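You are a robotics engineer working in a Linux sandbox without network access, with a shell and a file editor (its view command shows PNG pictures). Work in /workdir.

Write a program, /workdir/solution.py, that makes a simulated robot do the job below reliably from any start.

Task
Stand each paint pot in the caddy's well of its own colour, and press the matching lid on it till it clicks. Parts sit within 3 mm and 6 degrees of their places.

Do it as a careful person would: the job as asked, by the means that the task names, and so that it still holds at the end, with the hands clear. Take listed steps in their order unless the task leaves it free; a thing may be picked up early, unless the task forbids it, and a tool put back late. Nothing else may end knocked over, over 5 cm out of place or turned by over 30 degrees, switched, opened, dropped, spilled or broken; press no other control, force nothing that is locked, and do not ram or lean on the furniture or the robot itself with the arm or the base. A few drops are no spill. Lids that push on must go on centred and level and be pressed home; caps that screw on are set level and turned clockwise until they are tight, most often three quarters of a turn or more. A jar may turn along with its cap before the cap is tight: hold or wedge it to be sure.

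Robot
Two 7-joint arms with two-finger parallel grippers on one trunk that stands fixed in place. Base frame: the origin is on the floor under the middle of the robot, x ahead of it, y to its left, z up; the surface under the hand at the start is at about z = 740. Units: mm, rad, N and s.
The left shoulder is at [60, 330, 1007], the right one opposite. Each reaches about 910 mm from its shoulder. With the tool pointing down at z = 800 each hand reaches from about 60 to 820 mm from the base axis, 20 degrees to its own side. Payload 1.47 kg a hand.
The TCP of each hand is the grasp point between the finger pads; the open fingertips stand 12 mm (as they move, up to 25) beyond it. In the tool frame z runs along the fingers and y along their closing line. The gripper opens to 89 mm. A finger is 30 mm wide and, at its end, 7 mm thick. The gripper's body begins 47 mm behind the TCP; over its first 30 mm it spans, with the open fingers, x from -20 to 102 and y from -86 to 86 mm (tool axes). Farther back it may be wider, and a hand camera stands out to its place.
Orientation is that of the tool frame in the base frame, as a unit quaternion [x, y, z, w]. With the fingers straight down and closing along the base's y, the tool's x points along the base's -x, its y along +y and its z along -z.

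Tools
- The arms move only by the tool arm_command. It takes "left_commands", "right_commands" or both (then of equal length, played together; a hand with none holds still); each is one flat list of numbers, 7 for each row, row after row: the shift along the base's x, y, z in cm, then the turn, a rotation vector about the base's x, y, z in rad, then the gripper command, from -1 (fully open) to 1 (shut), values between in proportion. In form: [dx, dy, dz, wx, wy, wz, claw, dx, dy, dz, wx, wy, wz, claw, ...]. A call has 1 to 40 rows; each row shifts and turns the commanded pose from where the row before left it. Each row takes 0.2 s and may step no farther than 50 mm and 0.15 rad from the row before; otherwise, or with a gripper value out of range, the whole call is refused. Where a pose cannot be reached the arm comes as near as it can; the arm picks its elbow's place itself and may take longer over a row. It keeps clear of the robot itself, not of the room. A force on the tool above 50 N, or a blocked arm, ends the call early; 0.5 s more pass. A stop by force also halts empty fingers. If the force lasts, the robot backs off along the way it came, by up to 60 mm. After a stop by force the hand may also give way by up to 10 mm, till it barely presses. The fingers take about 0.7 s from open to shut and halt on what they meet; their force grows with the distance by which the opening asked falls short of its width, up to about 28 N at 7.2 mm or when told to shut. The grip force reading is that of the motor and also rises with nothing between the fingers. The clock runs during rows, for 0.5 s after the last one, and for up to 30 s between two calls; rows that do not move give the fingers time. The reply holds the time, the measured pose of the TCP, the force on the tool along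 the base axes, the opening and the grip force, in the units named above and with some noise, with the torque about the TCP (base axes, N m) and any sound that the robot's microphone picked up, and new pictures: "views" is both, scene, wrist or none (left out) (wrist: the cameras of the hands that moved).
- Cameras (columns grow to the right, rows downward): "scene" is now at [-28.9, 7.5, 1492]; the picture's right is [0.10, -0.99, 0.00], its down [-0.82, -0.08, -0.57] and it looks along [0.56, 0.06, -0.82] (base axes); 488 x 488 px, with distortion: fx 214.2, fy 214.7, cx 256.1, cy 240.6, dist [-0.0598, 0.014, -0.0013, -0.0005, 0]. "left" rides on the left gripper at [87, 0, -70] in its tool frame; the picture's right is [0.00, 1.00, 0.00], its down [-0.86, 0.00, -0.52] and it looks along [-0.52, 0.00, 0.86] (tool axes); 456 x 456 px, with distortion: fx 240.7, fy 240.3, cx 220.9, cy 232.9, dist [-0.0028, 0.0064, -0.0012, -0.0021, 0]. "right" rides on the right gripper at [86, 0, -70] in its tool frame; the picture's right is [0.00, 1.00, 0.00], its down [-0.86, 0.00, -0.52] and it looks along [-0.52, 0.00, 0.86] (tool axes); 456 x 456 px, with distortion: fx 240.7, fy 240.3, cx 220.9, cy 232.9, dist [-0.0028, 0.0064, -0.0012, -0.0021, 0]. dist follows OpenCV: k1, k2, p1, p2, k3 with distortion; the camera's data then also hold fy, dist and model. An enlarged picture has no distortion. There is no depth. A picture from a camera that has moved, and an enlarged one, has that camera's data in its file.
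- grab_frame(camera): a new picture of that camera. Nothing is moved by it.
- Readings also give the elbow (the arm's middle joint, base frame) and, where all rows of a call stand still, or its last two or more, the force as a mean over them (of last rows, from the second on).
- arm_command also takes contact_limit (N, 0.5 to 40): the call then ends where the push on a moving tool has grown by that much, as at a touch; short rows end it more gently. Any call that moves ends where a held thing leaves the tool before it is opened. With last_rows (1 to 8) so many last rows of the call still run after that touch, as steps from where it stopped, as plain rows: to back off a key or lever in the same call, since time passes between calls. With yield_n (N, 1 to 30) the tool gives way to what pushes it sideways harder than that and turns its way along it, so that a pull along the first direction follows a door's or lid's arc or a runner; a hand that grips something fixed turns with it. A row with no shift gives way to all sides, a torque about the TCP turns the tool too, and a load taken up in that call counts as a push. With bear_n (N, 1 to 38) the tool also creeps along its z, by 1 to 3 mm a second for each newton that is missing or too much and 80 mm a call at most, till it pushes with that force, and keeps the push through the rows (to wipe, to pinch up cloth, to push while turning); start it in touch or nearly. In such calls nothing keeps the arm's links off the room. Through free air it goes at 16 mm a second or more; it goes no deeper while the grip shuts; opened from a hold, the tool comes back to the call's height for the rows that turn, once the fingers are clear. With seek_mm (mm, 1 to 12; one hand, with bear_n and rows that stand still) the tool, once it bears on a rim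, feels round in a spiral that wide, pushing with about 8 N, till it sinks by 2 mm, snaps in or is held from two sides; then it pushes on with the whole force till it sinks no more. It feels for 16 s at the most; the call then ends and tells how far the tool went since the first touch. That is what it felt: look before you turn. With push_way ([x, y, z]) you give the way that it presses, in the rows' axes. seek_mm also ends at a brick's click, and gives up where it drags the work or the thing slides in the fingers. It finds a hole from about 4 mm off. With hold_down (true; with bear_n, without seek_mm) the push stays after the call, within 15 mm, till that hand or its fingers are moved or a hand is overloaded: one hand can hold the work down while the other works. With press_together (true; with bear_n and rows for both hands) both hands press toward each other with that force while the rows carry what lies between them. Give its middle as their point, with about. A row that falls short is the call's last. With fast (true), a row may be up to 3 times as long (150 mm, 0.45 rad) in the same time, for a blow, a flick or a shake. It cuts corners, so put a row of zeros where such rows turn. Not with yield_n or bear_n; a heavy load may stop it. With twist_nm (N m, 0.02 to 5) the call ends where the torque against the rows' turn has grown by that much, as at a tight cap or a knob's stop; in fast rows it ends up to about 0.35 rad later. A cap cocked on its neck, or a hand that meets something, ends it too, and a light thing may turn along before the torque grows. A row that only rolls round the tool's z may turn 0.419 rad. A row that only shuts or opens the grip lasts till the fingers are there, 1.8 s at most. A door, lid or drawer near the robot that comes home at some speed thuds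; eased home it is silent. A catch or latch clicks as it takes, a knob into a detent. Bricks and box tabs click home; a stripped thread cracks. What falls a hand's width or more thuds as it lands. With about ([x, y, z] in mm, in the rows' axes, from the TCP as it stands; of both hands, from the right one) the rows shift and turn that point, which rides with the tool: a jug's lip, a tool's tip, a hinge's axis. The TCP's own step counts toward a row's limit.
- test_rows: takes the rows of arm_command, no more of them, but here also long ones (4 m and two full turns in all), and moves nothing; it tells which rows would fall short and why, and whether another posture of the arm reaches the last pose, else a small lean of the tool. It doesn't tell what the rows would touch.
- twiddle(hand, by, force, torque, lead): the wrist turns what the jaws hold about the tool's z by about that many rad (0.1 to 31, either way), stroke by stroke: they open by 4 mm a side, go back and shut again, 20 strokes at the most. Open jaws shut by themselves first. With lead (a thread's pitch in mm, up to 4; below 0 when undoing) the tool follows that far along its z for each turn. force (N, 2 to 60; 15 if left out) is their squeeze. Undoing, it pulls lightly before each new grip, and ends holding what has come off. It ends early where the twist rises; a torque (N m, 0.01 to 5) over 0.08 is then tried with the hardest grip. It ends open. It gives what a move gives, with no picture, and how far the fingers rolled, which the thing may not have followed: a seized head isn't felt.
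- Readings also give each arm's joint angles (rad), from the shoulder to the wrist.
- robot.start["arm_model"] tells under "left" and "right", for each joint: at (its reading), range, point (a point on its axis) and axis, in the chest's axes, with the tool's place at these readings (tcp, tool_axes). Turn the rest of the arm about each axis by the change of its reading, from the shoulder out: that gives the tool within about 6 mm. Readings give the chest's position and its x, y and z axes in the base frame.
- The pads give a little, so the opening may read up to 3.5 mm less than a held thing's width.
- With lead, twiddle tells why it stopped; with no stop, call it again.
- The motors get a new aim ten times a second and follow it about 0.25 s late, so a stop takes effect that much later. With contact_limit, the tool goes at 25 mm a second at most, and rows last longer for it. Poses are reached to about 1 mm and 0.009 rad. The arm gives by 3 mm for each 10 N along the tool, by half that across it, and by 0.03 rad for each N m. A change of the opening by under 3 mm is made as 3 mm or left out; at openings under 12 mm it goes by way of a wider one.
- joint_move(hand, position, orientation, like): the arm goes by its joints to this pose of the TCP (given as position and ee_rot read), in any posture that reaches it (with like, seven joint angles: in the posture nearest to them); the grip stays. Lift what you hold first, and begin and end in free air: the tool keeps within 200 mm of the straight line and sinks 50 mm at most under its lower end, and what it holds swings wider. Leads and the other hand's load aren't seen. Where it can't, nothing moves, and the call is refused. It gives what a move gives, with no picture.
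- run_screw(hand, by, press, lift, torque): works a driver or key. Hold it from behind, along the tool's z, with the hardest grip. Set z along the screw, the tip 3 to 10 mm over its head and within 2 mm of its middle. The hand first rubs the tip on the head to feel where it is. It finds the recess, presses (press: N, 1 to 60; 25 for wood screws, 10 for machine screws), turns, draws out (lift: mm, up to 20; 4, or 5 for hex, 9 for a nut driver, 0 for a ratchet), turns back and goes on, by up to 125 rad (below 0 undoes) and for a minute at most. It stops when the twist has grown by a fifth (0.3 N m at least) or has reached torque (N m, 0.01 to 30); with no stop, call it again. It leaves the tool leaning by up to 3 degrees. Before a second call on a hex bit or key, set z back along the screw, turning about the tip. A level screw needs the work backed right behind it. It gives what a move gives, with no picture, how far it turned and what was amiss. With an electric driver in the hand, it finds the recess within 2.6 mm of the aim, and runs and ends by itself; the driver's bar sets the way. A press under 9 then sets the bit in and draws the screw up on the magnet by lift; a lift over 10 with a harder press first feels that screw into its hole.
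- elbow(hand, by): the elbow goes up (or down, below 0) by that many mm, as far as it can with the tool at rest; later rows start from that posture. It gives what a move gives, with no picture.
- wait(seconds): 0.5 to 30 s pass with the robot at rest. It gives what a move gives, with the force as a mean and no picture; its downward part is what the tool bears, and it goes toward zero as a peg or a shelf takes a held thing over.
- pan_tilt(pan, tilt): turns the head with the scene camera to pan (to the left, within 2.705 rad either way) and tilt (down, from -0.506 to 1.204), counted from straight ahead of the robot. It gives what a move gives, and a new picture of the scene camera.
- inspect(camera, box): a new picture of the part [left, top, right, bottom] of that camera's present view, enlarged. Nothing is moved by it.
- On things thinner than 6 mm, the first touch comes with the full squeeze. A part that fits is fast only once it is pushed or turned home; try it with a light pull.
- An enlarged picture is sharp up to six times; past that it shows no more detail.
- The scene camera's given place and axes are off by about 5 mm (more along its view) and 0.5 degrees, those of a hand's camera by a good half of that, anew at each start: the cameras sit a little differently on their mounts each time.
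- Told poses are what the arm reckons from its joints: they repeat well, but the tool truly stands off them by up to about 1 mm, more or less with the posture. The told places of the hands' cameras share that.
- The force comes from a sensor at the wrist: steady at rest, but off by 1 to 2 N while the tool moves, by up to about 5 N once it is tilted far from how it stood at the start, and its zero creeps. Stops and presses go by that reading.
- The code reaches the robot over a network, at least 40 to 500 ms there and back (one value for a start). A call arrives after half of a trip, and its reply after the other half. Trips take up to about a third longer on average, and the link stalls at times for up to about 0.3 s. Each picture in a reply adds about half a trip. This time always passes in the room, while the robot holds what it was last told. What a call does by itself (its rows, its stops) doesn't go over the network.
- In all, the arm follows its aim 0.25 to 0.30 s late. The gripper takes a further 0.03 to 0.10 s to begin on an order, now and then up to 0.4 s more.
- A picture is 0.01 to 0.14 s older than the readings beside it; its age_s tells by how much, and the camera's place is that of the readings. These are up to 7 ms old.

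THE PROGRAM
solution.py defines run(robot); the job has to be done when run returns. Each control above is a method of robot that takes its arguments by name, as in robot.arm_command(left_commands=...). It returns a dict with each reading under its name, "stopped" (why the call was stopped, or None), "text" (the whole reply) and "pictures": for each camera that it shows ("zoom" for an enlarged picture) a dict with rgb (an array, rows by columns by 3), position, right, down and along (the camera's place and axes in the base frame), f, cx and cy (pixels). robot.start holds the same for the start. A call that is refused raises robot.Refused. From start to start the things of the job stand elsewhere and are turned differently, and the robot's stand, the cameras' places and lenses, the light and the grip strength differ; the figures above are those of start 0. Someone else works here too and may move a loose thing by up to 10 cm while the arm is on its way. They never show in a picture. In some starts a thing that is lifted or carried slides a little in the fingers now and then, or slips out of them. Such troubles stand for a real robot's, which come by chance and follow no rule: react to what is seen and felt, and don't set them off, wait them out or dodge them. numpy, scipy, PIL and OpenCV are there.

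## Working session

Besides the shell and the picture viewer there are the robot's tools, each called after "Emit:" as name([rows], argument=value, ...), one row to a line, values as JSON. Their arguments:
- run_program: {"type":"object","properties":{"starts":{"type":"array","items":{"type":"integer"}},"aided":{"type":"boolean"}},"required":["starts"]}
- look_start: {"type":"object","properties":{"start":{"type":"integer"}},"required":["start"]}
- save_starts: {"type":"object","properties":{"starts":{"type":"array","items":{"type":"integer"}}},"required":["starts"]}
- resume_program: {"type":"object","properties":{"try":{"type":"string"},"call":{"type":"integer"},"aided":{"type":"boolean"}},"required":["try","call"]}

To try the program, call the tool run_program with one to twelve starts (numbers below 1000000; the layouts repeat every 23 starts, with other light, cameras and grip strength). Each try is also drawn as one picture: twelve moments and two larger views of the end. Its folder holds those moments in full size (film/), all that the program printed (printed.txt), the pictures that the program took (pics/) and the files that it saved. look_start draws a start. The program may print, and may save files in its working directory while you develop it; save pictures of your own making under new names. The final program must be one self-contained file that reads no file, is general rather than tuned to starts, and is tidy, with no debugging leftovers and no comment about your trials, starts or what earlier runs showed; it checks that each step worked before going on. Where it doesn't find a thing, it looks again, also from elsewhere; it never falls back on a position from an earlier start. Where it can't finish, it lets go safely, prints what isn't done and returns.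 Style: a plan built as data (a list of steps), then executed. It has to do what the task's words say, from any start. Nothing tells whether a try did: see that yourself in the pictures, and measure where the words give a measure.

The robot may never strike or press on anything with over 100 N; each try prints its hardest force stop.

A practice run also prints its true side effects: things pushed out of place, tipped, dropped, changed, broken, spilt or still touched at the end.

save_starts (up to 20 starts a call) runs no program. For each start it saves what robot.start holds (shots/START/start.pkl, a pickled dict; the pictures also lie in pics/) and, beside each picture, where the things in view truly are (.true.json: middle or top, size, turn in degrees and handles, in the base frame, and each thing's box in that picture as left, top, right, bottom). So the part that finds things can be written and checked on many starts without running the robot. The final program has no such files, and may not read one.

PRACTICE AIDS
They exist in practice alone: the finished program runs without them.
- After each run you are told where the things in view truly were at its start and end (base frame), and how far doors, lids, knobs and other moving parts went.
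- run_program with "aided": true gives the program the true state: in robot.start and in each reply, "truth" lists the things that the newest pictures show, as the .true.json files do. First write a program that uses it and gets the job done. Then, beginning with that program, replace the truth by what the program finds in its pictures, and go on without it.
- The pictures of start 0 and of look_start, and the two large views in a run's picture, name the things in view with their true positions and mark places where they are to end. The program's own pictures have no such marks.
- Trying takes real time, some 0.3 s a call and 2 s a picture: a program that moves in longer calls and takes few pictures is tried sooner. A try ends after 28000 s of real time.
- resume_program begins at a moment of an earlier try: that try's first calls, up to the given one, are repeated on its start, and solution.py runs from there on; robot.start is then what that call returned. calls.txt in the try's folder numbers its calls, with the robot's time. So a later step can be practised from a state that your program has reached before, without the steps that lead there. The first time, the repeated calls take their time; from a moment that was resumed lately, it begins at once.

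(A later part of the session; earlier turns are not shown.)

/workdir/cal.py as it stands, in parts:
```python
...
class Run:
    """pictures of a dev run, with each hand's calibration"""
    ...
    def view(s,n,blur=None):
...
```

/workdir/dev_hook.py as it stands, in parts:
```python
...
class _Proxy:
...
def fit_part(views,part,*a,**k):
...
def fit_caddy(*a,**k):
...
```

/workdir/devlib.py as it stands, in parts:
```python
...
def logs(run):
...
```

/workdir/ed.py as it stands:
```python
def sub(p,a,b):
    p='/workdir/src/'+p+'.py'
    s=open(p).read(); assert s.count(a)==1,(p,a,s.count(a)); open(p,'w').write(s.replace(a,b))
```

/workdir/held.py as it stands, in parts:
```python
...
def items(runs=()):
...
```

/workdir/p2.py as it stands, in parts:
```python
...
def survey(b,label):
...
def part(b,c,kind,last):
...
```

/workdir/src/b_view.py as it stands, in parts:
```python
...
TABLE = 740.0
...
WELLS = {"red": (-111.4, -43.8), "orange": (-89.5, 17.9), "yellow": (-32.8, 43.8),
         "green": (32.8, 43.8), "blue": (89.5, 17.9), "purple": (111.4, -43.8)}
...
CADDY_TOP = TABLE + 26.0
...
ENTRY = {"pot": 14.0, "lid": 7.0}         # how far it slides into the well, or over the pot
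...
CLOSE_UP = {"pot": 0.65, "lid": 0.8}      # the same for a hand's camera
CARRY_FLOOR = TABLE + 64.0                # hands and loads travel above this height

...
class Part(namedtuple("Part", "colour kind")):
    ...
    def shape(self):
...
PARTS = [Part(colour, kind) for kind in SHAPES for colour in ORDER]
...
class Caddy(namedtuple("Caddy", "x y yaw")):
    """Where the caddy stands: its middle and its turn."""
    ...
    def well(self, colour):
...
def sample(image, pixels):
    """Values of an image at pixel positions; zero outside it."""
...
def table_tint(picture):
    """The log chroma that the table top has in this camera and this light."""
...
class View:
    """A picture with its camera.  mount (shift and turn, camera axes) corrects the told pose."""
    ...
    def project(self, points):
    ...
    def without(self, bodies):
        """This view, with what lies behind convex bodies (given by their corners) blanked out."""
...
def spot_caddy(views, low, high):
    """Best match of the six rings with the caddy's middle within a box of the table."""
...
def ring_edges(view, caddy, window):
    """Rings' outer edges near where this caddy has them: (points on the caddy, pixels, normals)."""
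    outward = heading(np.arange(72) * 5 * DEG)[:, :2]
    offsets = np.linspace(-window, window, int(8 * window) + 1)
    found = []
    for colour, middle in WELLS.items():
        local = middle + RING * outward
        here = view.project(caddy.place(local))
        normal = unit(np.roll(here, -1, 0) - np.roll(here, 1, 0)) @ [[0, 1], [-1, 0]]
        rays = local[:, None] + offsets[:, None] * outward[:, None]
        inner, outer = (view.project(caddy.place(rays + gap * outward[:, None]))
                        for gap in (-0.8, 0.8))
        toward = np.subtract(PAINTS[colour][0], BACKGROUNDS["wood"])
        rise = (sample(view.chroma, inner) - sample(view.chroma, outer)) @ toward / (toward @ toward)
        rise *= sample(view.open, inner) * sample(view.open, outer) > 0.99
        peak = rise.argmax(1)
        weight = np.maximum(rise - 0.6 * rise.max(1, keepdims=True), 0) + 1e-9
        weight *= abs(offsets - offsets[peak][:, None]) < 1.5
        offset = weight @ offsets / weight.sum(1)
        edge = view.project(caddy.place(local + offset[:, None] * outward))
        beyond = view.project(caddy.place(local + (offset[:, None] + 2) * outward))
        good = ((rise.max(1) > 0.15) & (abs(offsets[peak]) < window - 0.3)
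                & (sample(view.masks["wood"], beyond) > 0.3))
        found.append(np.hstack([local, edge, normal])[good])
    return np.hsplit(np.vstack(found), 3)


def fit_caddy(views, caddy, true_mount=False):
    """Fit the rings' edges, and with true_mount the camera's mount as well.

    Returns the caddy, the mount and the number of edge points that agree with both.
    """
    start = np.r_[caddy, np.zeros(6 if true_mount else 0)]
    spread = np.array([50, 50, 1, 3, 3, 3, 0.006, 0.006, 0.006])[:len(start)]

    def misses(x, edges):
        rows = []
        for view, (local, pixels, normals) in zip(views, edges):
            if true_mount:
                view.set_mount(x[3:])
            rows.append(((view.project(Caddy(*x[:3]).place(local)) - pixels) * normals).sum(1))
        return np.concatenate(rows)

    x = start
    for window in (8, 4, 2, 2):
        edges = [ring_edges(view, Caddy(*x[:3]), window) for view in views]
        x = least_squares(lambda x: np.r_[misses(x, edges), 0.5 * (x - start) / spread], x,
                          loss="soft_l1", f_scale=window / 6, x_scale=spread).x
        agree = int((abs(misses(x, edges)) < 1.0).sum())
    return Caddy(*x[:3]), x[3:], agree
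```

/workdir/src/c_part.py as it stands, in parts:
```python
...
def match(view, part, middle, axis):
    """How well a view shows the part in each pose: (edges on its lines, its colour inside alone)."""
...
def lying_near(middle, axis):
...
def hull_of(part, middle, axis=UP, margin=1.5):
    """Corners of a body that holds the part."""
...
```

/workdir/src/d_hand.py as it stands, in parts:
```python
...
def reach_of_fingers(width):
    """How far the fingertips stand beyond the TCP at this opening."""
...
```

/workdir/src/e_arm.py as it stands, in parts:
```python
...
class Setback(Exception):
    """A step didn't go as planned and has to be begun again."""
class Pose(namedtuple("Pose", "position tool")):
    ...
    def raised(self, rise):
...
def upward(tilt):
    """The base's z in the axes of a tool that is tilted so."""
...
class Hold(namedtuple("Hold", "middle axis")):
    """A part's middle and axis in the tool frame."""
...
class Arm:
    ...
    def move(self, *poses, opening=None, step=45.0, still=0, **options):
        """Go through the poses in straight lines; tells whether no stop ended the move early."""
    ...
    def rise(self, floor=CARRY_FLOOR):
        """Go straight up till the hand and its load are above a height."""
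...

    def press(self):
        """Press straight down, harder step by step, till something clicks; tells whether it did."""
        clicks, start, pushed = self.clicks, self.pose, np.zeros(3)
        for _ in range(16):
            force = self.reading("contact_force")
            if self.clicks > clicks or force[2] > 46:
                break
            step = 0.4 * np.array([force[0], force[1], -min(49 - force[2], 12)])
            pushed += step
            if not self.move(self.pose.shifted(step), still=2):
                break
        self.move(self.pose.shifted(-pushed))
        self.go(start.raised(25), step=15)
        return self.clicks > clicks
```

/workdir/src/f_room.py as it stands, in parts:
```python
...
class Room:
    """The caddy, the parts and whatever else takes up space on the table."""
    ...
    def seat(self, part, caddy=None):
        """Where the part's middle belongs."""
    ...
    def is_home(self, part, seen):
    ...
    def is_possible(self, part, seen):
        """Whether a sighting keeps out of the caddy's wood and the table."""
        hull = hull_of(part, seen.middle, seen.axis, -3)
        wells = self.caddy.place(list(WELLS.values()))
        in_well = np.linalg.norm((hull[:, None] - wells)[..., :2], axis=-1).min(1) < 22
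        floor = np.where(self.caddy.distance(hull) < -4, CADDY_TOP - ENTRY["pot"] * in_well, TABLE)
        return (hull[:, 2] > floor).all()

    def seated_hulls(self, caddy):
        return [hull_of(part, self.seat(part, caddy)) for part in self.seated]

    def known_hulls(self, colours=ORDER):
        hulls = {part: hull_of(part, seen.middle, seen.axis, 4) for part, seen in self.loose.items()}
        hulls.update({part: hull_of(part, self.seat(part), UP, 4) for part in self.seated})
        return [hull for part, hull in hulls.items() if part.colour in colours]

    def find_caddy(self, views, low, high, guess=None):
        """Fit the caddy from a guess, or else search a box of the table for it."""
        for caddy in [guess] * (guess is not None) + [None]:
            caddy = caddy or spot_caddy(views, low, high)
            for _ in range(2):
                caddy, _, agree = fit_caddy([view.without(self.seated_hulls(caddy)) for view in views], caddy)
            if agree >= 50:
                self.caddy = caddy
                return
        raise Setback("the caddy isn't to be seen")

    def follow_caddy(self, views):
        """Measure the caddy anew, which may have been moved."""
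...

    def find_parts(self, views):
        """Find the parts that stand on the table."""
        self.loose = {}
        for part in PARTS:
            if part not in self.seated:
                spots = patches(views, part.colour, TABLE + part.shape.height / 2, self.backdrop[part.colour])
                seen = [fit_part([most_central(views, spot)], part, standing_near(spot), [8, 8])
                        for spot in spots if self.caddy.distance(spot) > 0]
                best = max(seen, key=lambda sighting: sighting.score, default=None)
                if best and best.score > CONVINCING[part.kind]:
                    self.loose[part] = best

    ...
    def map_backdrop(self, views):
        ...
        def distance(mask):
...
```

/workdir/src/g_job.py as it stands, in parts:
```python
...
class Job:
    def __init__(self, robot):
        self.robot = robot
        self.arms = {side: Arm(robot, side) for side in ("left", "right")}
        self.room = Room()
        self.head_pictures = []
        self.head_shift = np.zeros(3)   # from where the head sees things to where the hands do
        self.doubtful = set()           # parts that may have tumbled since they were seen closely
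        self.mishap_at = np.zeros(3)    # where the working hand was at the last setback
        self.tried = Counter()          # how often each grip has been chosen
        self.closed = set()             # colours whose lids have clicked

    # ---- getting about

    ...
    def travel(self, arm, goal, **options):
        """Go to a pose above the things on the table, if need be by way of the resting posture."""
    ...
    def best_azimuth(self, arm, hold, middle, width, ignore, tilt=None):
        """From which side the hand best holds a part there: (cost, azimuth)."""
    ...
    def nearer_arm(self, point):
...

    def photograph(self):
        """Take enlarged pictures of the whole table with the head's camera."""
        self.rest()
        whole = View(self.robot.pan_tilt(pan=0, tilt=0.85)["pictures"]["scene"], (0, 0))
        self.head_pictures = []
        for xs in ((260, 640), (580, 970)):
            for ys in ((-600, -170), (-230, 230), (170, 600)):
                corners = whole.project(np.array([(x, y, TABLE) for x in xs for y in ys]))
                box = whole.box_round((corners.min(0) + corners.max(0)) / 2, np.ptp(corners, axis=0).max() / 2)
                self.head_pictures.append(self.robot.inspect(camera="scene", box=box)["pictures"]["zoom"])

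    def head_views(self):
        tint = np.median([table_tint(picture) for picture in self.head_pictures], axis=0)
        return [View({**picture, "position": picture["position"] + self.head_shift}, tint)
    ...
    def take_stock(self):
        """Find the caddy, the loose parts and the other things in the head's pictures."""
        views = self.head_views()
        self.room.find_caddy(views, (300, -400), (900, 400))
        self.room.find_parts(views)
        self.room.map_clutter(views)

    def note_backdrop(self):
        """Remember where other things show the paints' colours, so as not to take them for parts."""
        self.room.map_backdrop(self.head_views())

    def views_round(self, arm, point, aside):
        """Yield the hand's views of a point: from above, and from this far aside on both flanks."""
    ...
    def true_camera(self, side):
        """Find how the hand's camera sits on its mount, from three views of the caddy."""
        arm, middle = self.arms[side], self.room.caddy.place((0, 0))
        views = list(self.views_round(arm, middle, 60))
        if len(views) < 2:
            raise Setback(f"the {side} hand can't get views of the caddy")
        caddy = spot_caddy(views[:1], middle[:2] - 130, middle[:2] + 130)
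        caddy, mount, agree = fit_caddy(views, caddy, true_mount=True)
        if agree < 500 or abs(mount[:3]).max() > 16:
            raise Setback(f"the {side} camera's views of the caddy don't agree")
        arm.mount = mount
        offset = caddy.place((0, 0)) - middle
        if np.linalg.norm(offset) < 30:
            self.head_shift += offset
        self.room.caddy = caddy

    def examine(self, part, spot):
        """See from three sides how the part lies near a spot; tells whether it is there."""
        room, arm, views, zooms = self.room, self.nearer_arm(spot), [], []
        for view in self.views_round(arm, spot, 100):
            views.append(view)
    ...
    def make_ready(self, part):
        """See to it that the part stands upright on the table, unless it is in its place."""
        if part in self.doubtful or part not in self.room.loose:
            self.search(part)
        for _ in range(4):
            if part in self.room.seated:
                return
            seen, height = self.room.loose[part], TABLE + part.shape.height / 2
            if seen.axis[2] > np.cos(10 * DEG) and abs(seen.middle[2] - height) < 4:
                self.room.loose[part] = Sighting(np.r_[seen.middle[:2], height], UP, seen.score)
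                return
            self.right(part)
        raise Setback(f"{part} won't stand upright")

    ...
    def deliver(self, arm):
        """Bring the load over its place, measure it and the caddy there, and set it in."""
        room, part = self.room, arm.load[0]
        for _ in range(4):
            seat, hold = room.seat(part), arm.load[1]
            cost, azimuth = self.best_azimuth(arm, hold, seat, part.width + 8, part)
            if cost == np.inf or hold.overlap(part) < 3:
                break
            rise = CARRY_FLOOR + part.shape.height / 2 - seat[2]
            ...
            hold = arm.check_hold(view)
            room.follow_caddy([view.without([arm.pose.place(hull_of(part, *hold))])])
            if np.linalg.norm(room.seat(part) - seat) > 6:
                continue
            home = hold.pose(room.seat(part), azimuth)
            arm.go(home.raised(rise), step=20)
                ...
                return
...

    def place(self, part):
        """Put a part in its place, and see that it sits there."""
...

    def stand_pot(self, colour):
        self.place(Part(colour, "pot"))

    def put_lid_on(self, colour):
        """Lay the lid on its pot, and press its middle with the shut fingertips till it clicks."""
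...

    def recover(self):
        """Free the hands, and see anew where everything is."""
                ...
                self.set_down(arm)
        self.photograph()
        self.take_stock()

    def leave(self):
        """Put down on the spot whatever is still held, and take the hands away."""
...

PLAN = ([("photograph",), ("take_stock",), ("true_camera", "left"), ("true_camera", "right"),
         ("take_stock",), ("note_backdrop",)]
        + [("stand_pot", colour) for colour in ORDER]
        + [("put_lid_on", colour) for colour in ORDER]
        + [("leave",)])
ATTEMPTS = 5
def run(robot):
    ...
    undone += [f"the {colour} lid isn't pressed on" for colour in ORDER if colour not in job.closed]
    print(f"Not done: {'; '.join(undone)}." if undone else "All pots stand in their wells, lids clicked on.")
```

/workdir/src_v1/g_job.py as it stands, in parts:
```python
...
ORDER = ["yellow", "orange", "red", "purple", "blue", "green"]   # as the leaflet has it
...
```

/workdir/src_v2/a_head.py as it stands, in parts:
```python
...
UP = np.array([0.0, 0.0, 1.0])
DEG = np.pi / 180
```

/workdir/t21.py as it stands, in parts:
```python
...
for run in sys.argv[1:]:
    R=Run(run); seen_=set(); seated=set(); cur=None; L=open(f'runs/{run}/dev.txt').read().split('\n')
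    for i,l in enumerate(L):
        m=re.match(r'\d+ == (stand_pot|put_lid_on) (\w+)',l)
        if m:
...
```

```bash
cd /workdir && python - <<'E'
from ed import *
sub('f_room','''        hull = hull_of(part, seen.middle, seen.axis, -3)
        wells = self.caddy.place(list(WELLS.values()))
        in_well = np.linalg.norm((hull[:, None] - wells)[..., :2], axis=-1).min(1) < 22
        floor = np.where(self.caddy.distance(hull) < -4, CADDY_TOP - ENTRY["pot"] * in_well, TABLE)
        return (hull[:, 2] > floor).all()
''','''        end = seen.middle - np.sign(seen.axis[2]) * (part.shape.height / 2 - 3) * seen.axis
        if self.caddy.distance(end) > -4:
            return end[2] > TABLE
        in_well = any(np.linalg.norm((self.caddy.well(colour) - end)[:2]) < 15 for colour in WELLS)
        return end[2] > CADDY_TOP - ENTRY["pot"] * (in_well and part.kind == "pot")
''')
sub('g_job','np.cos(10 * DEG) and abs','np.cos(15 * DEG) and abs')
s=open('src/g_job.py').read()
a=s.index('    def put_lid_on(self'); b=s.index('    def recover(self')
s=s[:a]+'''    def touch(self, lid):
        """Set the shut fingertips on a lid; returns the arm and how much too high the lid felt."""
        top = self.room.seat(lid) + lid.shape.height / 2 * UP
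        choices = []
        for arm, tilt in product(self.arms.values(), np.arange(0, 50, 5) * DEG):
            tip = Hold(np.array([-15.0 * (tilt > 0), 0, reach_of_fingers(0)]), upward(tilt))
            cost, azimuth = self.best_azimuth(arm, tip, top, 0, lid)
            choices.append((cost + 8 * tilt + 10 * arm.resting, arm, tip.pose(top, azimuth)))
        _, arm, pose = min(choices, key=lambda choice: choice[0])
        self.travel(arm, pose.raised(14), opening=0, still=2)
        arm.move(pose.raised(-4), step=2, contact_limit=4)
        return arm, arm.pose.position[2] - pose.position[2]

    def put_lid_on(self, colour):
        """Lay the lid on its pot, and press its middle till it clicks."""
        lid = Part(colour, "lid")
        if Part(colour, "pot") not in self.room.seated:
            return
        self.place(lid)
        arm, excess = self.touch(lid)
        if abs(excess) > 3.5 or not arm.press(CLICK_FORCE):
            self.room.seated.remove(lid)
            raise Setback(f"{lid} didn't click")
        self.closed.add(colour)

    def look_over(self):
        """See that the closed pots still stand right, and push down any that has been lifted."""
        room, middle = self.room, self.room.caddy.place((0, 0))
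        views = list(self.views_round(self.nearer_arm(middle), middle, 60))
        room.follow_caddy(views)
        self.askew = [lid for lid in (Part(colour, "lid") for colour in self.closed) if not room.is_home(
            lid, fit_part(views, lid, lying_near(room.seat(lid), UP), [2, 2, 2, 0.05, 0.05], 0.2, pull=0.01))]
        for lid in self.askew:
            self.touch(lid)[0].press(CLICK_FORCE / 3)
        if self.askew:
            raise Setback(f"{self.askew[0]} sat askew")

'''+s[b:]
s=s.replace('''        self.closed = set()             # colours whose lids have clicked
''','''        self.closed = set()             # colours whose lids have clicked
        self.askew = []                 # lids that didn't sit right at the last look
''').replace('''        + [("leave",)])''','''        + [("look_over",), ("leave",)])''').replace('''    print(f"Not done''','''    undone += [f"{lid} sits askew" for lid in job.askew]
    print(f"Not done''')
open('src/g_job.py','w').write(s)
sub('e_arm','''    def press(self):
        """Press straight down, harder step by step, till something clicks; tells whether it did."""''','''    def press(self, most):
        """Press down, harder step by step up to a force, till something clicks; tells whether it did."""''')
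sub('e_arm','force[2] > 46:','force[2] > most:')
sub('e_arm','-min(49 - force[2], 12)','-min(most + 3 - force[2], 12)')
sub('b_view','''CARRY_FLOOR =''','''CLICK_FORCE = 46.0                        # the hardest press on a lid
CARRY_FLOOR =''')
E
grep -E "CADDY .* \[ *-?[0-9]" runs/017_start24/dev.txt | head -2; cat x_press.py | head -20
cat > x_over.py <<'E'

def run(robot):
    robot=_Proxy(robot); job=Job(robot); room=job.room
    room.seated=set(PARTS)-{Part('red','lid')}; job.closed=set(ORDER)-{'red'}
    job.head_shift=np.array([5.6,-4.8,0]); job.doubtful=set(PARTS)
    for side,m in MOUNTS.items(): job.arms[side].mount=np.array(m)
    job.photograph(); job.take_stock()
    for step in (('put_lid_on','red'),('look_over',),('leave',)):
        for k in range(4):
            try:
                if k: job.recover()
                getattr(job,step[0])(*step[1:]); break
            except Setback as e: print(e)
    _PF.close()
E
python - <<'E'
from cal import *
R=Run('017_start24'); open('x_over.py','a').write('MOUNTS=%r\n'%{h:R.cal[h][1].tolist() for h in R.cal})
E
./mk.sh dev_hook.py x_over.py
```

```text
18 CADDY [627.1 -43.8 262. ] 1082 [ 0.5  0.6  2.2  0.   0.  -0. ]
29 CADDY [627.3 -44.3 262.3] 1113 [-0.3 -1.3  0.7 -0.   0.   0. ]

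def run(robot):
    np.set_printoptions(precision=1,suppress=True,linewidth=200)
    start=robot.start
    arm=Arm.__new__(Arm); arm.robot=robot; arm.side='right'; arm.reply=start; arm.opening=0; arm.load=None; arm.clicks=0
    p=arm.pose; az=np.arctan2(p.tool[1,0],p.tool[0,0]); print(p.position,az)
    top=np.array([622.6,5.7,795.0])
    for tilt,x,g in ((0,0,0.3),(10,-15,0.5),(30,-15,0.3)):
        tip=Hold(np.array([x,0,reach_of_fingers(0)]),np.array([np.sin(tilt*DEG),0,-np.cos(tilt*DEG)]))
        touch=tip.pose(top,az)
        arm.go(touch.raised(12),opening=0,still=2)
        arm.move(touch.raised(-4),step=2,contact_limit=4)
        c=arm.pose; print('tilt',tilt,'contact',c.position-touch.position)
        for k in range(14):
            f=arm.reading('contact_force')
            if f[2]>45: break
            ok=arm.move(arm.pose.shifted(g*f*(1,1,0)-min(5,(48-f[2])*0.4)*UP),still=2); print(arm.pose.position-c.position,arm.reading('contact_force'),arm.clicks,ok)
            if not ok: break
        arm.go(touch.raised(25),step=15)
1392 solution.py
```

Emit:
resume_program(try="017_start24", call=829, aided=true)

```text
start 24: the program ran to its end; ended at 1619 s after 139 calls; force stops 0; side effects: none; picture: runs/018_start24/film.png
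truly, at the start (base frame, mm): paint caddy middle [627.0, -44.0, 753.0], turned -98.0 degrees; red paint pot middle [641.0, 211.0, 759.0], turned 77.0 degrees; orange paint pot middle [773.0, 221.0, 759.0], turned -57.0 degrees; yellow paint pot middle [483.0, 258.0, 759.0], turned -43.0 degrees; green paint pot middle [513.0, 166.0, 759.0], turned -123.0 degrees; blue paint pot middle [781.0, 6.0, 759.0], turned 111.0 degrees; purple paint pot middle [623.0, 318.0, 759.0], turned 3.0 degrees; red pot lid middle [429.0, -314.0, 746.0], turned -21.0 degrees; orange pot lid middle [724.0, -266.0, 746.0], turned 6.0 degrees; yellow pot lid middle [514.0, -271.0, 746.0], turned -133.0 degrees; green pot lid middle [439.0, -130.0, 746.0], turned -14.0 degrees; blue pot lid middle [815.0, -318.0, 746.0], turned -22.0 degrees; purple pot lid middle [450.0, 26.0, 746.0], turned 53.0 degrees; painted ladybird middle [537.0, 420.0, 750.0], turned -90.0 degrees; red rose head middle [630.0, 421.0, 752.0], turned -90.0 degrees; pink daisy head middle [538.0, 505.0, 751.0], turned -90.0 degrees
truly, at the end (base frame, mm): paint caddy middle [627.0, -44.0, 753.0], turned -98.0 degrees; red paint pot middle [598.0, 73.0, 771.0], turned 63.0 degrees; yellow paint pot middle [675.0, -18.0, 771.0], turned -63.0 degrees; red pot lid middle [598.0, 73.0, 788.0], turned 26.0 degrees; orange pot lid middle [657.0, 43.0, 788.0], turned 62.0 degrees; yellow pot lid middle [675.0, -18.0, 788.0], turned -114.0 degrees; green pot lid middle [666.0, -83.0, 789.0], turned 14.0 degrees; blue pot lid middle [633.0, -135.0, 788.0], turned -5.0 degrees; purple pot lid middle [569.0, -149.0, 788.0], turned 30.0 degrees; pink daisy head middle [538.0, 505.0, 751.0], turned -90.0 degrees; painted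 ladybird middle [537.0, 420.0, 750.0], turned -90.0 degrees; leaf pair middle [533.0, 600.0, 746.0], turned 9.0 degrees; yellow daisy head middle [628.0, 505.0, 751.0], turned -90.0 degrees; red rose head middle [630.0, 421.0, 752.0], turned -90.0 degrees; blue star flower head middle [720.0, 505.0, 751.0], turned -90.0 degrees; purple bud head middle [717.0, 422.0, 752.0], turned -90.0 degrees
```

```bash
cd /workdir; cat runs/018_start24/printed.txt; grep -E "SETBACK|STRAY|TURN|FIT|snap|CADDY" runs/018_start24/dev.txt | cut -c1-130 | tail -32; grep -A8 "FIT the green lid 5" runs/018_start24/dev.txt | grep " [lr] a " | cut -c1-100 | head -12
```

```text
9 CADDY [626.7 -44.3 261.8] 381 []
9 CADDY [626.9 -44.3 262. ] 343 []
21 STRAY the red lid [629. 422. 761.] [627.3 420.4 751.4] slant 155.8 score 0.76 err [ 53.3 370.4 -32.6] 38
33 STRAY the red lid [539. 422. 758.] [537.9 418.9 741. ] slant 174.3 score 0.57 err [-36.1 368.9 -43. ] 38
45 STRAY the red lid [542. 506. 758.] [537.8 504.9 755.1] slant 18.3 score 0.50 err [-36.2 454.9 -28.9] 38
71 STRAY the red lid [566.  50. 773.] [573.7  50.7 783.4] slant 36.0 score 0.90 err [-0.3  0.7 -0.6] 38
71 STRAY the red lid [590.  65. 770.] [597.7  76.7 775.8] slant 161.9 score 0.52 err [23.7 26.7 -8.2] 38
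71 CADDY [626.6 -43.5 262. ] 469 []
71 CADDY [626.6 -43.5 262. ] 459 []
71 TURN right [43.6 36. ] [-0.  -0.  19.8]
81 FIT the red lid 4 [573.2  51.6 821.6] lean 38.0 score 0.65 err [ 0.2 -0.4 -0.4] 38
100 STRAY the red lid [440.  40. 758.] [439.5  40.  746.3] slant 2.2 score 1.05 err [-0.5 -0.   0.3] 0
103 FIT the red lid 2 [439.1  40.3 746. ] lean 0.0 score 1.16 err [-0.9  0.3  0. ] 0
105 FIT the red lid 2 [439.7  40.1 746. ] lean 0.0 score 1.16 err [-0.3  0.1  0. ] 0
112 FIT the red lid 4 [567.6  87.9 809.9] lean 0.2 score 0.74 err [-0.4 -0.1 -0.1] 1
112 CADDY [627.2 -43.3 262.3] 51 []
112 CADDY [627.2 -43.3 262.3] 50 []
117 FIT the red lid 4 [599.   73.3 789.5] lean 0.6 score 0.70 err [-0.   1.3  0.5] 0
124   l a 3  [599.6, 73.0, 818.1] F [-6.1, 3.4, 24.8] w 0.0 t 1580.9 ['heard: snap'] 
137 CADDY [627.4 -44.2 262.3] 572 []
137 CADDY [627.4 -44.2 262.3] 565 []
137 FIT the orange lid 5 [657.2  42.5 788.5] lean 1.0 score 0.75 err [ 0.2 -0.5  0.5] 0
137 FIT the green lid 5 [665.3 -82.8 789.8] lean 3.4 score 0.68 err [-0.7  0.2  0.8] 0
137 FIT the red lid 5 [598.9  71.  789.1] lean 1.8 score 0.50 err [ 0.9 -2.   1.1] 0
137 FIT the yellow lid 5 [674.7 -18.1 789.4] lean 0.6 score 0.77 err [-0.3 -0.1  1.4] 0
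137 FIT the blue lid 5 [ 632.5 -134.6  788.2] lean 1.5 score 0.70 err [-0.5  0.4  0.2] 0
137 FIT the purple lid 5 [ 568.8 -148.4  788.1] lean 3.0 score 0.64 err [-0.2  0.6  0.1] 0
139   r a 14  [328.5, -478.6, 949.4] F [-0.1, 0.0, 0.1] w 88.4 t 1619.4  
```

```bash
cd /workdir && for r in runs/017_*; do sed -n '/INJECT caddy/,/SHORT\|SETBACK/p' $r/dev.txt | grep -E "INJECT|CADDY|SHORT|SETB" | sed -E 's/^[0-9]+ //; s/CADDY \[[^]]*\]//; s/\[\]//' | tr '\n' ' ' | cut -c1-200; echo; done; python st.py 017 015 | grep -v "^seek\|^01"; python - <<'E'
from devlib import *
last={}
for n,cam,pic,T,R in logs('018_start24'):
    for k in('orange paint pot','green pot lid','green paint pot'):
        if k in T:
            s=(T[k]['centre'],T[k]['tilt'])
            if last.get(k)!=s: print(n,k,s)
            last[k]=s
E
```

```text
INJECT caddy 87.0417101067676  6   7   152   152   120   120  SHORT -0.2 

INJECT caddy 77.05251413182901  45   60   47   48   51   50   70   69  SHORT 0.6 

INJECT caddy 57.54634113559944  1   1   116   119   176   176  SHORT 0.0 

INJECT caddy 79.39188490443227  2   2   100   100   162   161  SHORT 0.3 

INJECT caddy 86.24901329934389 SETBACK the blue pot doesn't go into its place 

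INJECT caddy 53.624499580914886  7   7   171   168   168   168  SHORT -0.2 

INJECT caddy 48.422112357795925 SETBACK the purple pot slipped out of the fingers 

INJECT caddy 89.80325168414541 SETBACK the yellow pot doesn't go into its place 

agree            642 [1 1 2 2] 239.5 [1081 1083 1084 1085]
calib            28 [ 987 1019 1027 1052] 1096.0 [1137 1161 1198 1216]
hand lid err     112 [0.24 0.36 0.36 0.41] 1.41 [ 3.26  3.29  3.33 53.9 ]
hand lid lean    93 [0.  0.1 0.1 0.1] 0.4 [4.4 4.4 4.5 7.7]
hand lid score   112 [0.14 0.62 0.63 0.64] 0.73 [0.81 0.82 0.85 0.98]
hand pot err     110 [0.41 0.44 0.46 0.51] 1.22 [2.53 2.58 2.58 2.86]
hand pot lean    91 [0.1 0.1 0.1 0.1] 0.5 [1.1 1.1 3.  3.9]
hand pot score   110 [0.54 0.57 0.58 0.6 ] 0.7 [0.8  0.81 0.82 0.83]
pick lid err     218 [0.   0.14 0.22 0.22] 1.22 [3.55 3.58 3.61 4.19]
pick lid score   219 [0.12 0.93 0.96 0.97] 1.11 [1.24 1.24 1.24 1.24]
pick pot err     233 [0.1  0.1  0.14 0.2 ] 1.12 [2.51 2.58 2.72 2.88]
pick pot score   239 [0.08 0.1  0.17 0.19] 1.03 [1.22 1.22 1.22 1.23]
post lid err     78 [0.1  0.24 0.24 0.24] 1.39 [2.58 2.73 3.07 3.14]
post lid lean    78 [0. 0. 0. 0.] 0.6 [2.7 3.  3.3 4.2]
post lid score   78 [0.58 0.58 0.59 0.59] 0.69 [0.76 0.78 0.78 0.79]
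post pot err     86 [0.32 0.37 0.41 0.44] 1.37 [2.89 2.98 3.06 3.36]
post pot lean    86 [0.  0.  0.  0.1] 1.2 [4.3 4.4 4.7 5.5]
post pot score   86 [0.5  0.54 0.56 0.58] 0.68 [0.75 0.76 0.79 0.82]
short down       58 [-3.2 -2.4 -1.5 -1.5] 0.1 [ 2.3  3.  11.  29.4]
short lid        79 [-2.1 -1.8 -1.8 -1.5] 0.0 [1.2 1.3 1.7 1.8]
short pot        86 [-1.3 -0.5 -0.4 -0.4] 0.35 [ 4.1 52.2 52.3 52.5]
snap             78 [11.9 12.6 13.1 13.4] 21.1 [27.8 28.7 29.6 30.5]
3 orange paint pot ([657.0, 43.0, 771.0], 0)
3 green pot lid ([666.0, -83.0, 789.0], 0)
3 green paint pot ([666.0, -83.0, 771.0], 0)
```

```bash
cd /workdir && sed -n '/INJECT caddy/,/SHORT/p' runs/017_start19/dev.txt | grep -E "CADDY|FIT" | cut -c1-90; grep -l "SHORT 52" runs/01[57]*/dev.txt; grep -h -B6 -m1 "SHORT 52" runs/01[57]*/dev.txt | cut -c1-140; grep -h -A1 "FIT the .* 4 " runs/01[457]*/dev.txt | grep CADDY | awk '{print $(NF-1)}' | sort -n | head -20 | tr '\n' ' '
```

```text
101 FIT the red pot 4 [554.8 120.  823.1] lean 1.1 score 0.77 err [ 0.8 -2.   0.1] 1
101 CADDY [601.9  -2.3 259.3] 45 []
101 CADDY [602.   -2.4 259.3] 60 []
105 FIT the red pot 4 [547.6 128.7 823.1] lean 0.2 score 0.77 err [ 0.6 -1.3  0.1] 1
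105 CADDY [602.2  -2.  259.3] 47 []
105 CADDY [602.1  -2.  259.3] 48 []
105 CADDY [566.4 -14.5 212.7] 51 []
105 CADDY [566.4 -14.5 212.7] 50 []
109 FIT the red pot 4 [604.6  97.  823.7] lean 0.2 score 0.69 err [ 0.6 -2.   0.7] 1
109 CADDY [563.6 -14.5 211.4] 70 []
109 CADDY [563.5 -14.5 211.4] 69 []
runs/017_start22/dev.txt
480   l a 2  [670.9, -33.0, 848.5] F [0.4, 0.2, -0.8] w 35.3 t 1006.5  
481 FIT the green pot 4 [672.  -33.6 823.4] lean 0.4 score 0.62 err [0.  0.4 0.4] 1
481 CADDY [658.3 -19.  270.4] 211 []
481 CADDY [658.3 -19.  270.4] 210 []
482   l a 2  [701.0, -51.0, 848.3] F [0.4, 0.8, -1.1] w 35.3 t 1009.2  
483   l a 24 ['contact_limit'] [701.4, -50.6, 848.3] F [0.2, 0.5, -0.4] w 35.3 t 1011.0 ['stopped in row 4 (left hand): the force on the too
483 SHORT 52.2
1 2 6 7 45 47 60 67 70 72 74 76 88 89 89 92 96 96 96 97 
```

```bash
cd /workdir && python - <<'E'
from ed import *
sub('b_view','''        beyond = view.project(caddy.place(local + (offset[:, None] + 2) * outward))
        good = ((rise.max(1) > 0.15) & (abs(offsets[peak]) < window - 0.3)
                & (sample(view.masks["wood"], beyond) > 0.3))
''','''        within, beyond = (view.project(caddy.place(local + (offset[:, None] + gap) * outward))
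                          for gap in (-2, 2))
        good = ((rise.max(1) > 0.15) & (abs(offsets[peak]) < window - 0.3)
                & (sample(view.masks[colour], within) > 0.3) & (sample(view.masks["wood"], beyond) > 0.3))
''')
sub('b_view','spread = np.array([50, 50, 1, 3,','spread = np.array([8, 8, 0.03, 3,')
s=open('src/f_room.py').read()
a=s.index('    def seated_hulls(self'); b=s.index('    def known_hulls(self')
s=s[:a]+s[b:]
a=s.index('    def find_caddy(self'); b=s.index('    def find_parts(self')
s=s[:a]+'''    def refit(self, views, caddy):
        """The caddy fitted to what the seated parts leave of its rings, and how much of them agrees."""
        for _ in range(2):
            hulls = [hull_of(part, self.seat(part, caddy)) for part in self.seated]
            caddy, _, agree = fit_caddy([view.without(hulls) for view in views], caddy)
        return caddy, agree

    def find_caddy(self, views):
        """Search the table for the caddy."""
        caddy, agree = self.refit(views, spot_caddy(views, (300, -400), (900, 400)))
        if agree < 100:
            raise Setback("the caddy isn't to be seen")
        self.caddy = caddy

    def follow_caddy(self, views):
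        """Measure the caddy anew from close by; tells whether it is still about where it was."""
        caddy, agree = self.refit(views, self.caddy)
        if agree < 25 or max(np.linalg.norm(caddy.well(c) - self.caddy.well(c)) for c in WELLS) > 8:
            return False
        self.caddy = caddy
        return True

'''+s[b:]
open('src/f_room.py','w').write(s)
sub('g_job','''    def photograph(self):
        """Take enlarged pictures of the whole table with the head's camera."""''','''    def survey(self):
        """Take stock in new, enlarged pictures of the whole table from the head's camera."""''')
sub('g_job','''["pictures"]["zoom"])

''','''["pictures"]["zoom"])
        self.take_stock()

''')
sub('g_job','self.room.find_caddy(views, (300, -400), (900, 400))','self.room.find_caddy(views)')
sub('g_job','''    def note_backdrop(self):
        """Remember where other things show the paints' colours, so as not to take them for parts."""
        self.room.map_backdrop(self.head_views())

''','')
sub('g_job','''        arm.mount = mount
        offset = caddy.place((0, 0)) - middle
        if np.linalg.norm(offset) < 30:
            self.head_shift += offset
        self.room.caddy = caddy
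''','''        arm.mount = mount
        self.room.caddy = self.landmark = caddy

    def true_head(self):
        """Find how far off the head's camera sees things, and what else shows the paints' colours."""
        self.survey()
        self.head_shift += self.landmark.place((0, 0)) - self.room.caddy.place((0, 0))
        self.take_stock()
        self.room.map_backdrop(self.head_views())
''')
sub('g_job','''        self.head_shift = np.zeros(3)   #''','''        self.landmark = None            # the caddy as the hands' cameras first measured it
        self.head_shift = np.zeros(3)   #''')
sub('g_job','''            room.follow_caddy([view.without([arm.pose.place(hull_of(part, *hold))])])
            if np.linalg.norm(room.seat(part) - seat) > 6:
                continue
''','''            if not room.follow_caddy([view.without([arm.pose.place(hull_of(part, *hold))])]):
                self.survey()
                continue
''')
sub('g_job','''        room.follow_caddy(views)
        self.askew''','''        if not views or not room.follow_caddy(views):
            raise Setback("the caddy isn't where it was")
        self.askew''')
sub('g_job','''        self.photograph()
        self.take_stock()

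    def leave''','''        self.survey()

    def leave''')
sub('g_job','''PLAN = ([("photograph",), ("take_stock",), ("true_camera", "left"), ("true_camera", "right"),
         ("take_stock",), ("note_backdrop",)]
''','''PLAN = ([("survey",), ("true_camera", "left"), ("true_camera", "right"), ("true_head",)]
''')
E
grep -h -A3 "== take_stock" runs/01[57]*/dev.txt | grep CADDY | awk '{print $(NF-1)}' | sort -n | head -12 | tr '\n' ' '
cat > t22.py <<'E'
# agreement counts with the present code, on logged hover pictures and head pictures
from cal import *
import sys,re
for run in sys.argv[1:]:
    R=Run(run); L=open(f'runs/{run}/dev.txt').read().split('\n'); out=[]; H=[]; false=[]; rng=np.random.default_rng(0)
    for i,l in enumerate(L):
        m=re.match(r'\d+ == (stand_pot|put_lid_on) (\w+)',l)
        if m: p=Part(m[2],'pot' if m[1]=='stand_pot' else 'lid'); seated=set(PARTS[:PARTS.index(p)])
        m=re.match(r'(\d+) FIT the \w+ \w+ 4 \[(.*?)\]',l)
        if m and 'CADDY' in L[i+1]:
            n=int(m[1])-1; v=R.view(n)[0].without([hull_of(p,np.array(m[2].split(),float),UP)]); room=Room(); room.seated=seated; room.caddy=R.caddy
            c,a=room.refit([v],R.caddy); out.append((a,round(float(np.linalg.norm(c.well(p.colour)-R.caddy.well(p.colour))),1),round(float(max(np.linalg.norm(c.well(k)-R.caddy.well(k)) for k in WELLS)),1)))
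            for _ in range(2):
                an=rng.uniform(0,6.3); d=rng.uniform(15,100); room.caddy=Caddy(R.caddy.x+d*np.cos(an),R.caddy.y+d*np.sin(an),R.caddy.yaw+rng.uniform(-.3,.3))
                if room.follow_caddy([v]): false.append(round(float(np.linalg.norm(room.caddy.well(p.colour)-R.caddy.well(p.colour)))))
        m=re.match(r'(\d+) == take_stock',l)
        if m and int(m[1])>400 and len(H)<2:
            n=int(m[1]); P=[R.by[k][1] for k in range(n-5,n+1)]; tint=np.median([table_tint(q) for q in P],0); V=[View(q,tint) for q in P]; room=Room(); room.seated=seated
            H.append(room.refit(V,spot_caddy(V,(300,-400),(900,400)))[1])
    print(run,sorted(out)[:3],'max err',max(o[1] for o in out),max(o[2] for o in out),'false',false,'head',H,flush=True)
E
(python t22.py 017_start18 017_start19 017_start20 017_start21 015_start12 015_start13 > o1.txt 2>&1 &) ; python t22.py 017_start22 017_start23 017_start24 017_start25 015_start15 015_start17 > o2.txt 2>&1; sleep 15; cat o1.txt o2.txt
```

```text
159 183 187 196 200 202 218 236 265 270 272 278 017_start18 [(93, 0.9, 1.4), (107, 0.6, 0.9), (112, 1.1, 1.1)] max err 1.6 1.7 false [] head [307, 309]
017_start19 [(51, 2.8, 2.8), (55, 1.2, 4.8), (61, 2.4, 2.4)] max err 2.8 5.9 false [] head [382, 376]
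017_start20 [(96, 0.6, 0.9), (101, 0.4, 0.5), (107, 0.7, 0.8)] max err 2.0 2.0 false [] head [396]
017_start21 [(75, 0.9, 0.9), (98, 1.6, 1.6), (100, 0.9, 0.9)] max err 1.7 1.8 false [] head [524]
015_start12 [(110, 0.4, 0.6), (114, 1.0, 1.0), (122, 0.5, 0.7)] max err 1.6 1.7 false [] head []
015_start13 [(72, 4.2, 4.8), (117, 3.3, 3.7), (119, 3.2, 3.3)] max err 4.8 4.9 false [] head [333]
017_start22 [(93, 0.2, 0.3), (102, 0.9, 1.0), (121, 0.5, 0.5)] max err 1.5 1.8 false [] head [453, 315]
017_start23 [(66, 0.8, 0.8), (105, 1.2, 1.2), (109, 0.7, 0.8)] max err 1.7 1.8 false [] head [273]
017_start24 [(88, 0.4, 0.5), (113, 0.9, 2.0), (125, 0.4, 0.5)] max err 1.0 2.0 false [] head [389, 389]
017_start25 [(89, 0.7, 0.9), (119, 0.6, 0.6), (130, 1.3, 1.7)] max err 1.4 2.1 false [] head []
015_start15 [(84, 3.5, 3.5), (96, 1.4, 1.9), (98, 4.0, 4.6)] max err 4.0 4.6 false [] head []
015_start17 [(87, 0.7, 0.7), (96, 0.7, 1.3), (100, 0.7, 2.5)] max err 1.3 2.6 false [] head []
```

```bash
cd /workdir; ls; cat mk.sh; wc -l src/*.py; ls runs | tail -20
```

```text
cal.pkl
cal.py
colstat.py
dev_hook.py
dev_inject.py
dev_survey.py
devlib.py
dv.py
ed.py
ev.sh
held.py
hollow.pkl
lay.py
m.png
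m0.png
m1.png
mk.sh
mont.py
o1.txt
o2.txt
p2.py
pbase.py
pics
proto.py
runs
shots
solution.py
src
src_v1
src_v2
st.py
start0
summ.py
t1.py
t10.py
t11.py
t12.py
t13.py
t14.py
t15.py
t16.py
t17.py
t18.py
t19.py
t2.py
t20.py
t21.py
t22.py
t3.py
t4.py
t5.py
t6.py
t7.py
t8.py
t9.py
x_over.py
x_press.py
x_rows.py
#!/bin/bash
cd /workdir; cat src/[a-z]_*.py "$@" > solution.py; python -c "import ast;ast.parse(open('solution.py').read())"; wc -l solution.py
   19 src/a_head.py
  263 src/b_view.py
  161 src/c_part.py
   42 src/d_hand.py
  258 src/e_arm.py
  155 src/f_room.py
  427 src/g_job.py
 1325 total
012_start5
013_start5
014_start10
014_start11
015_start12
015_start13
015_start14
015_start15
015_start16
015_start17
016_start14
017_start18
017_start19
017_start20
017_start21
017_start22
017_start23
017_start24
017_start25
018_start24
```

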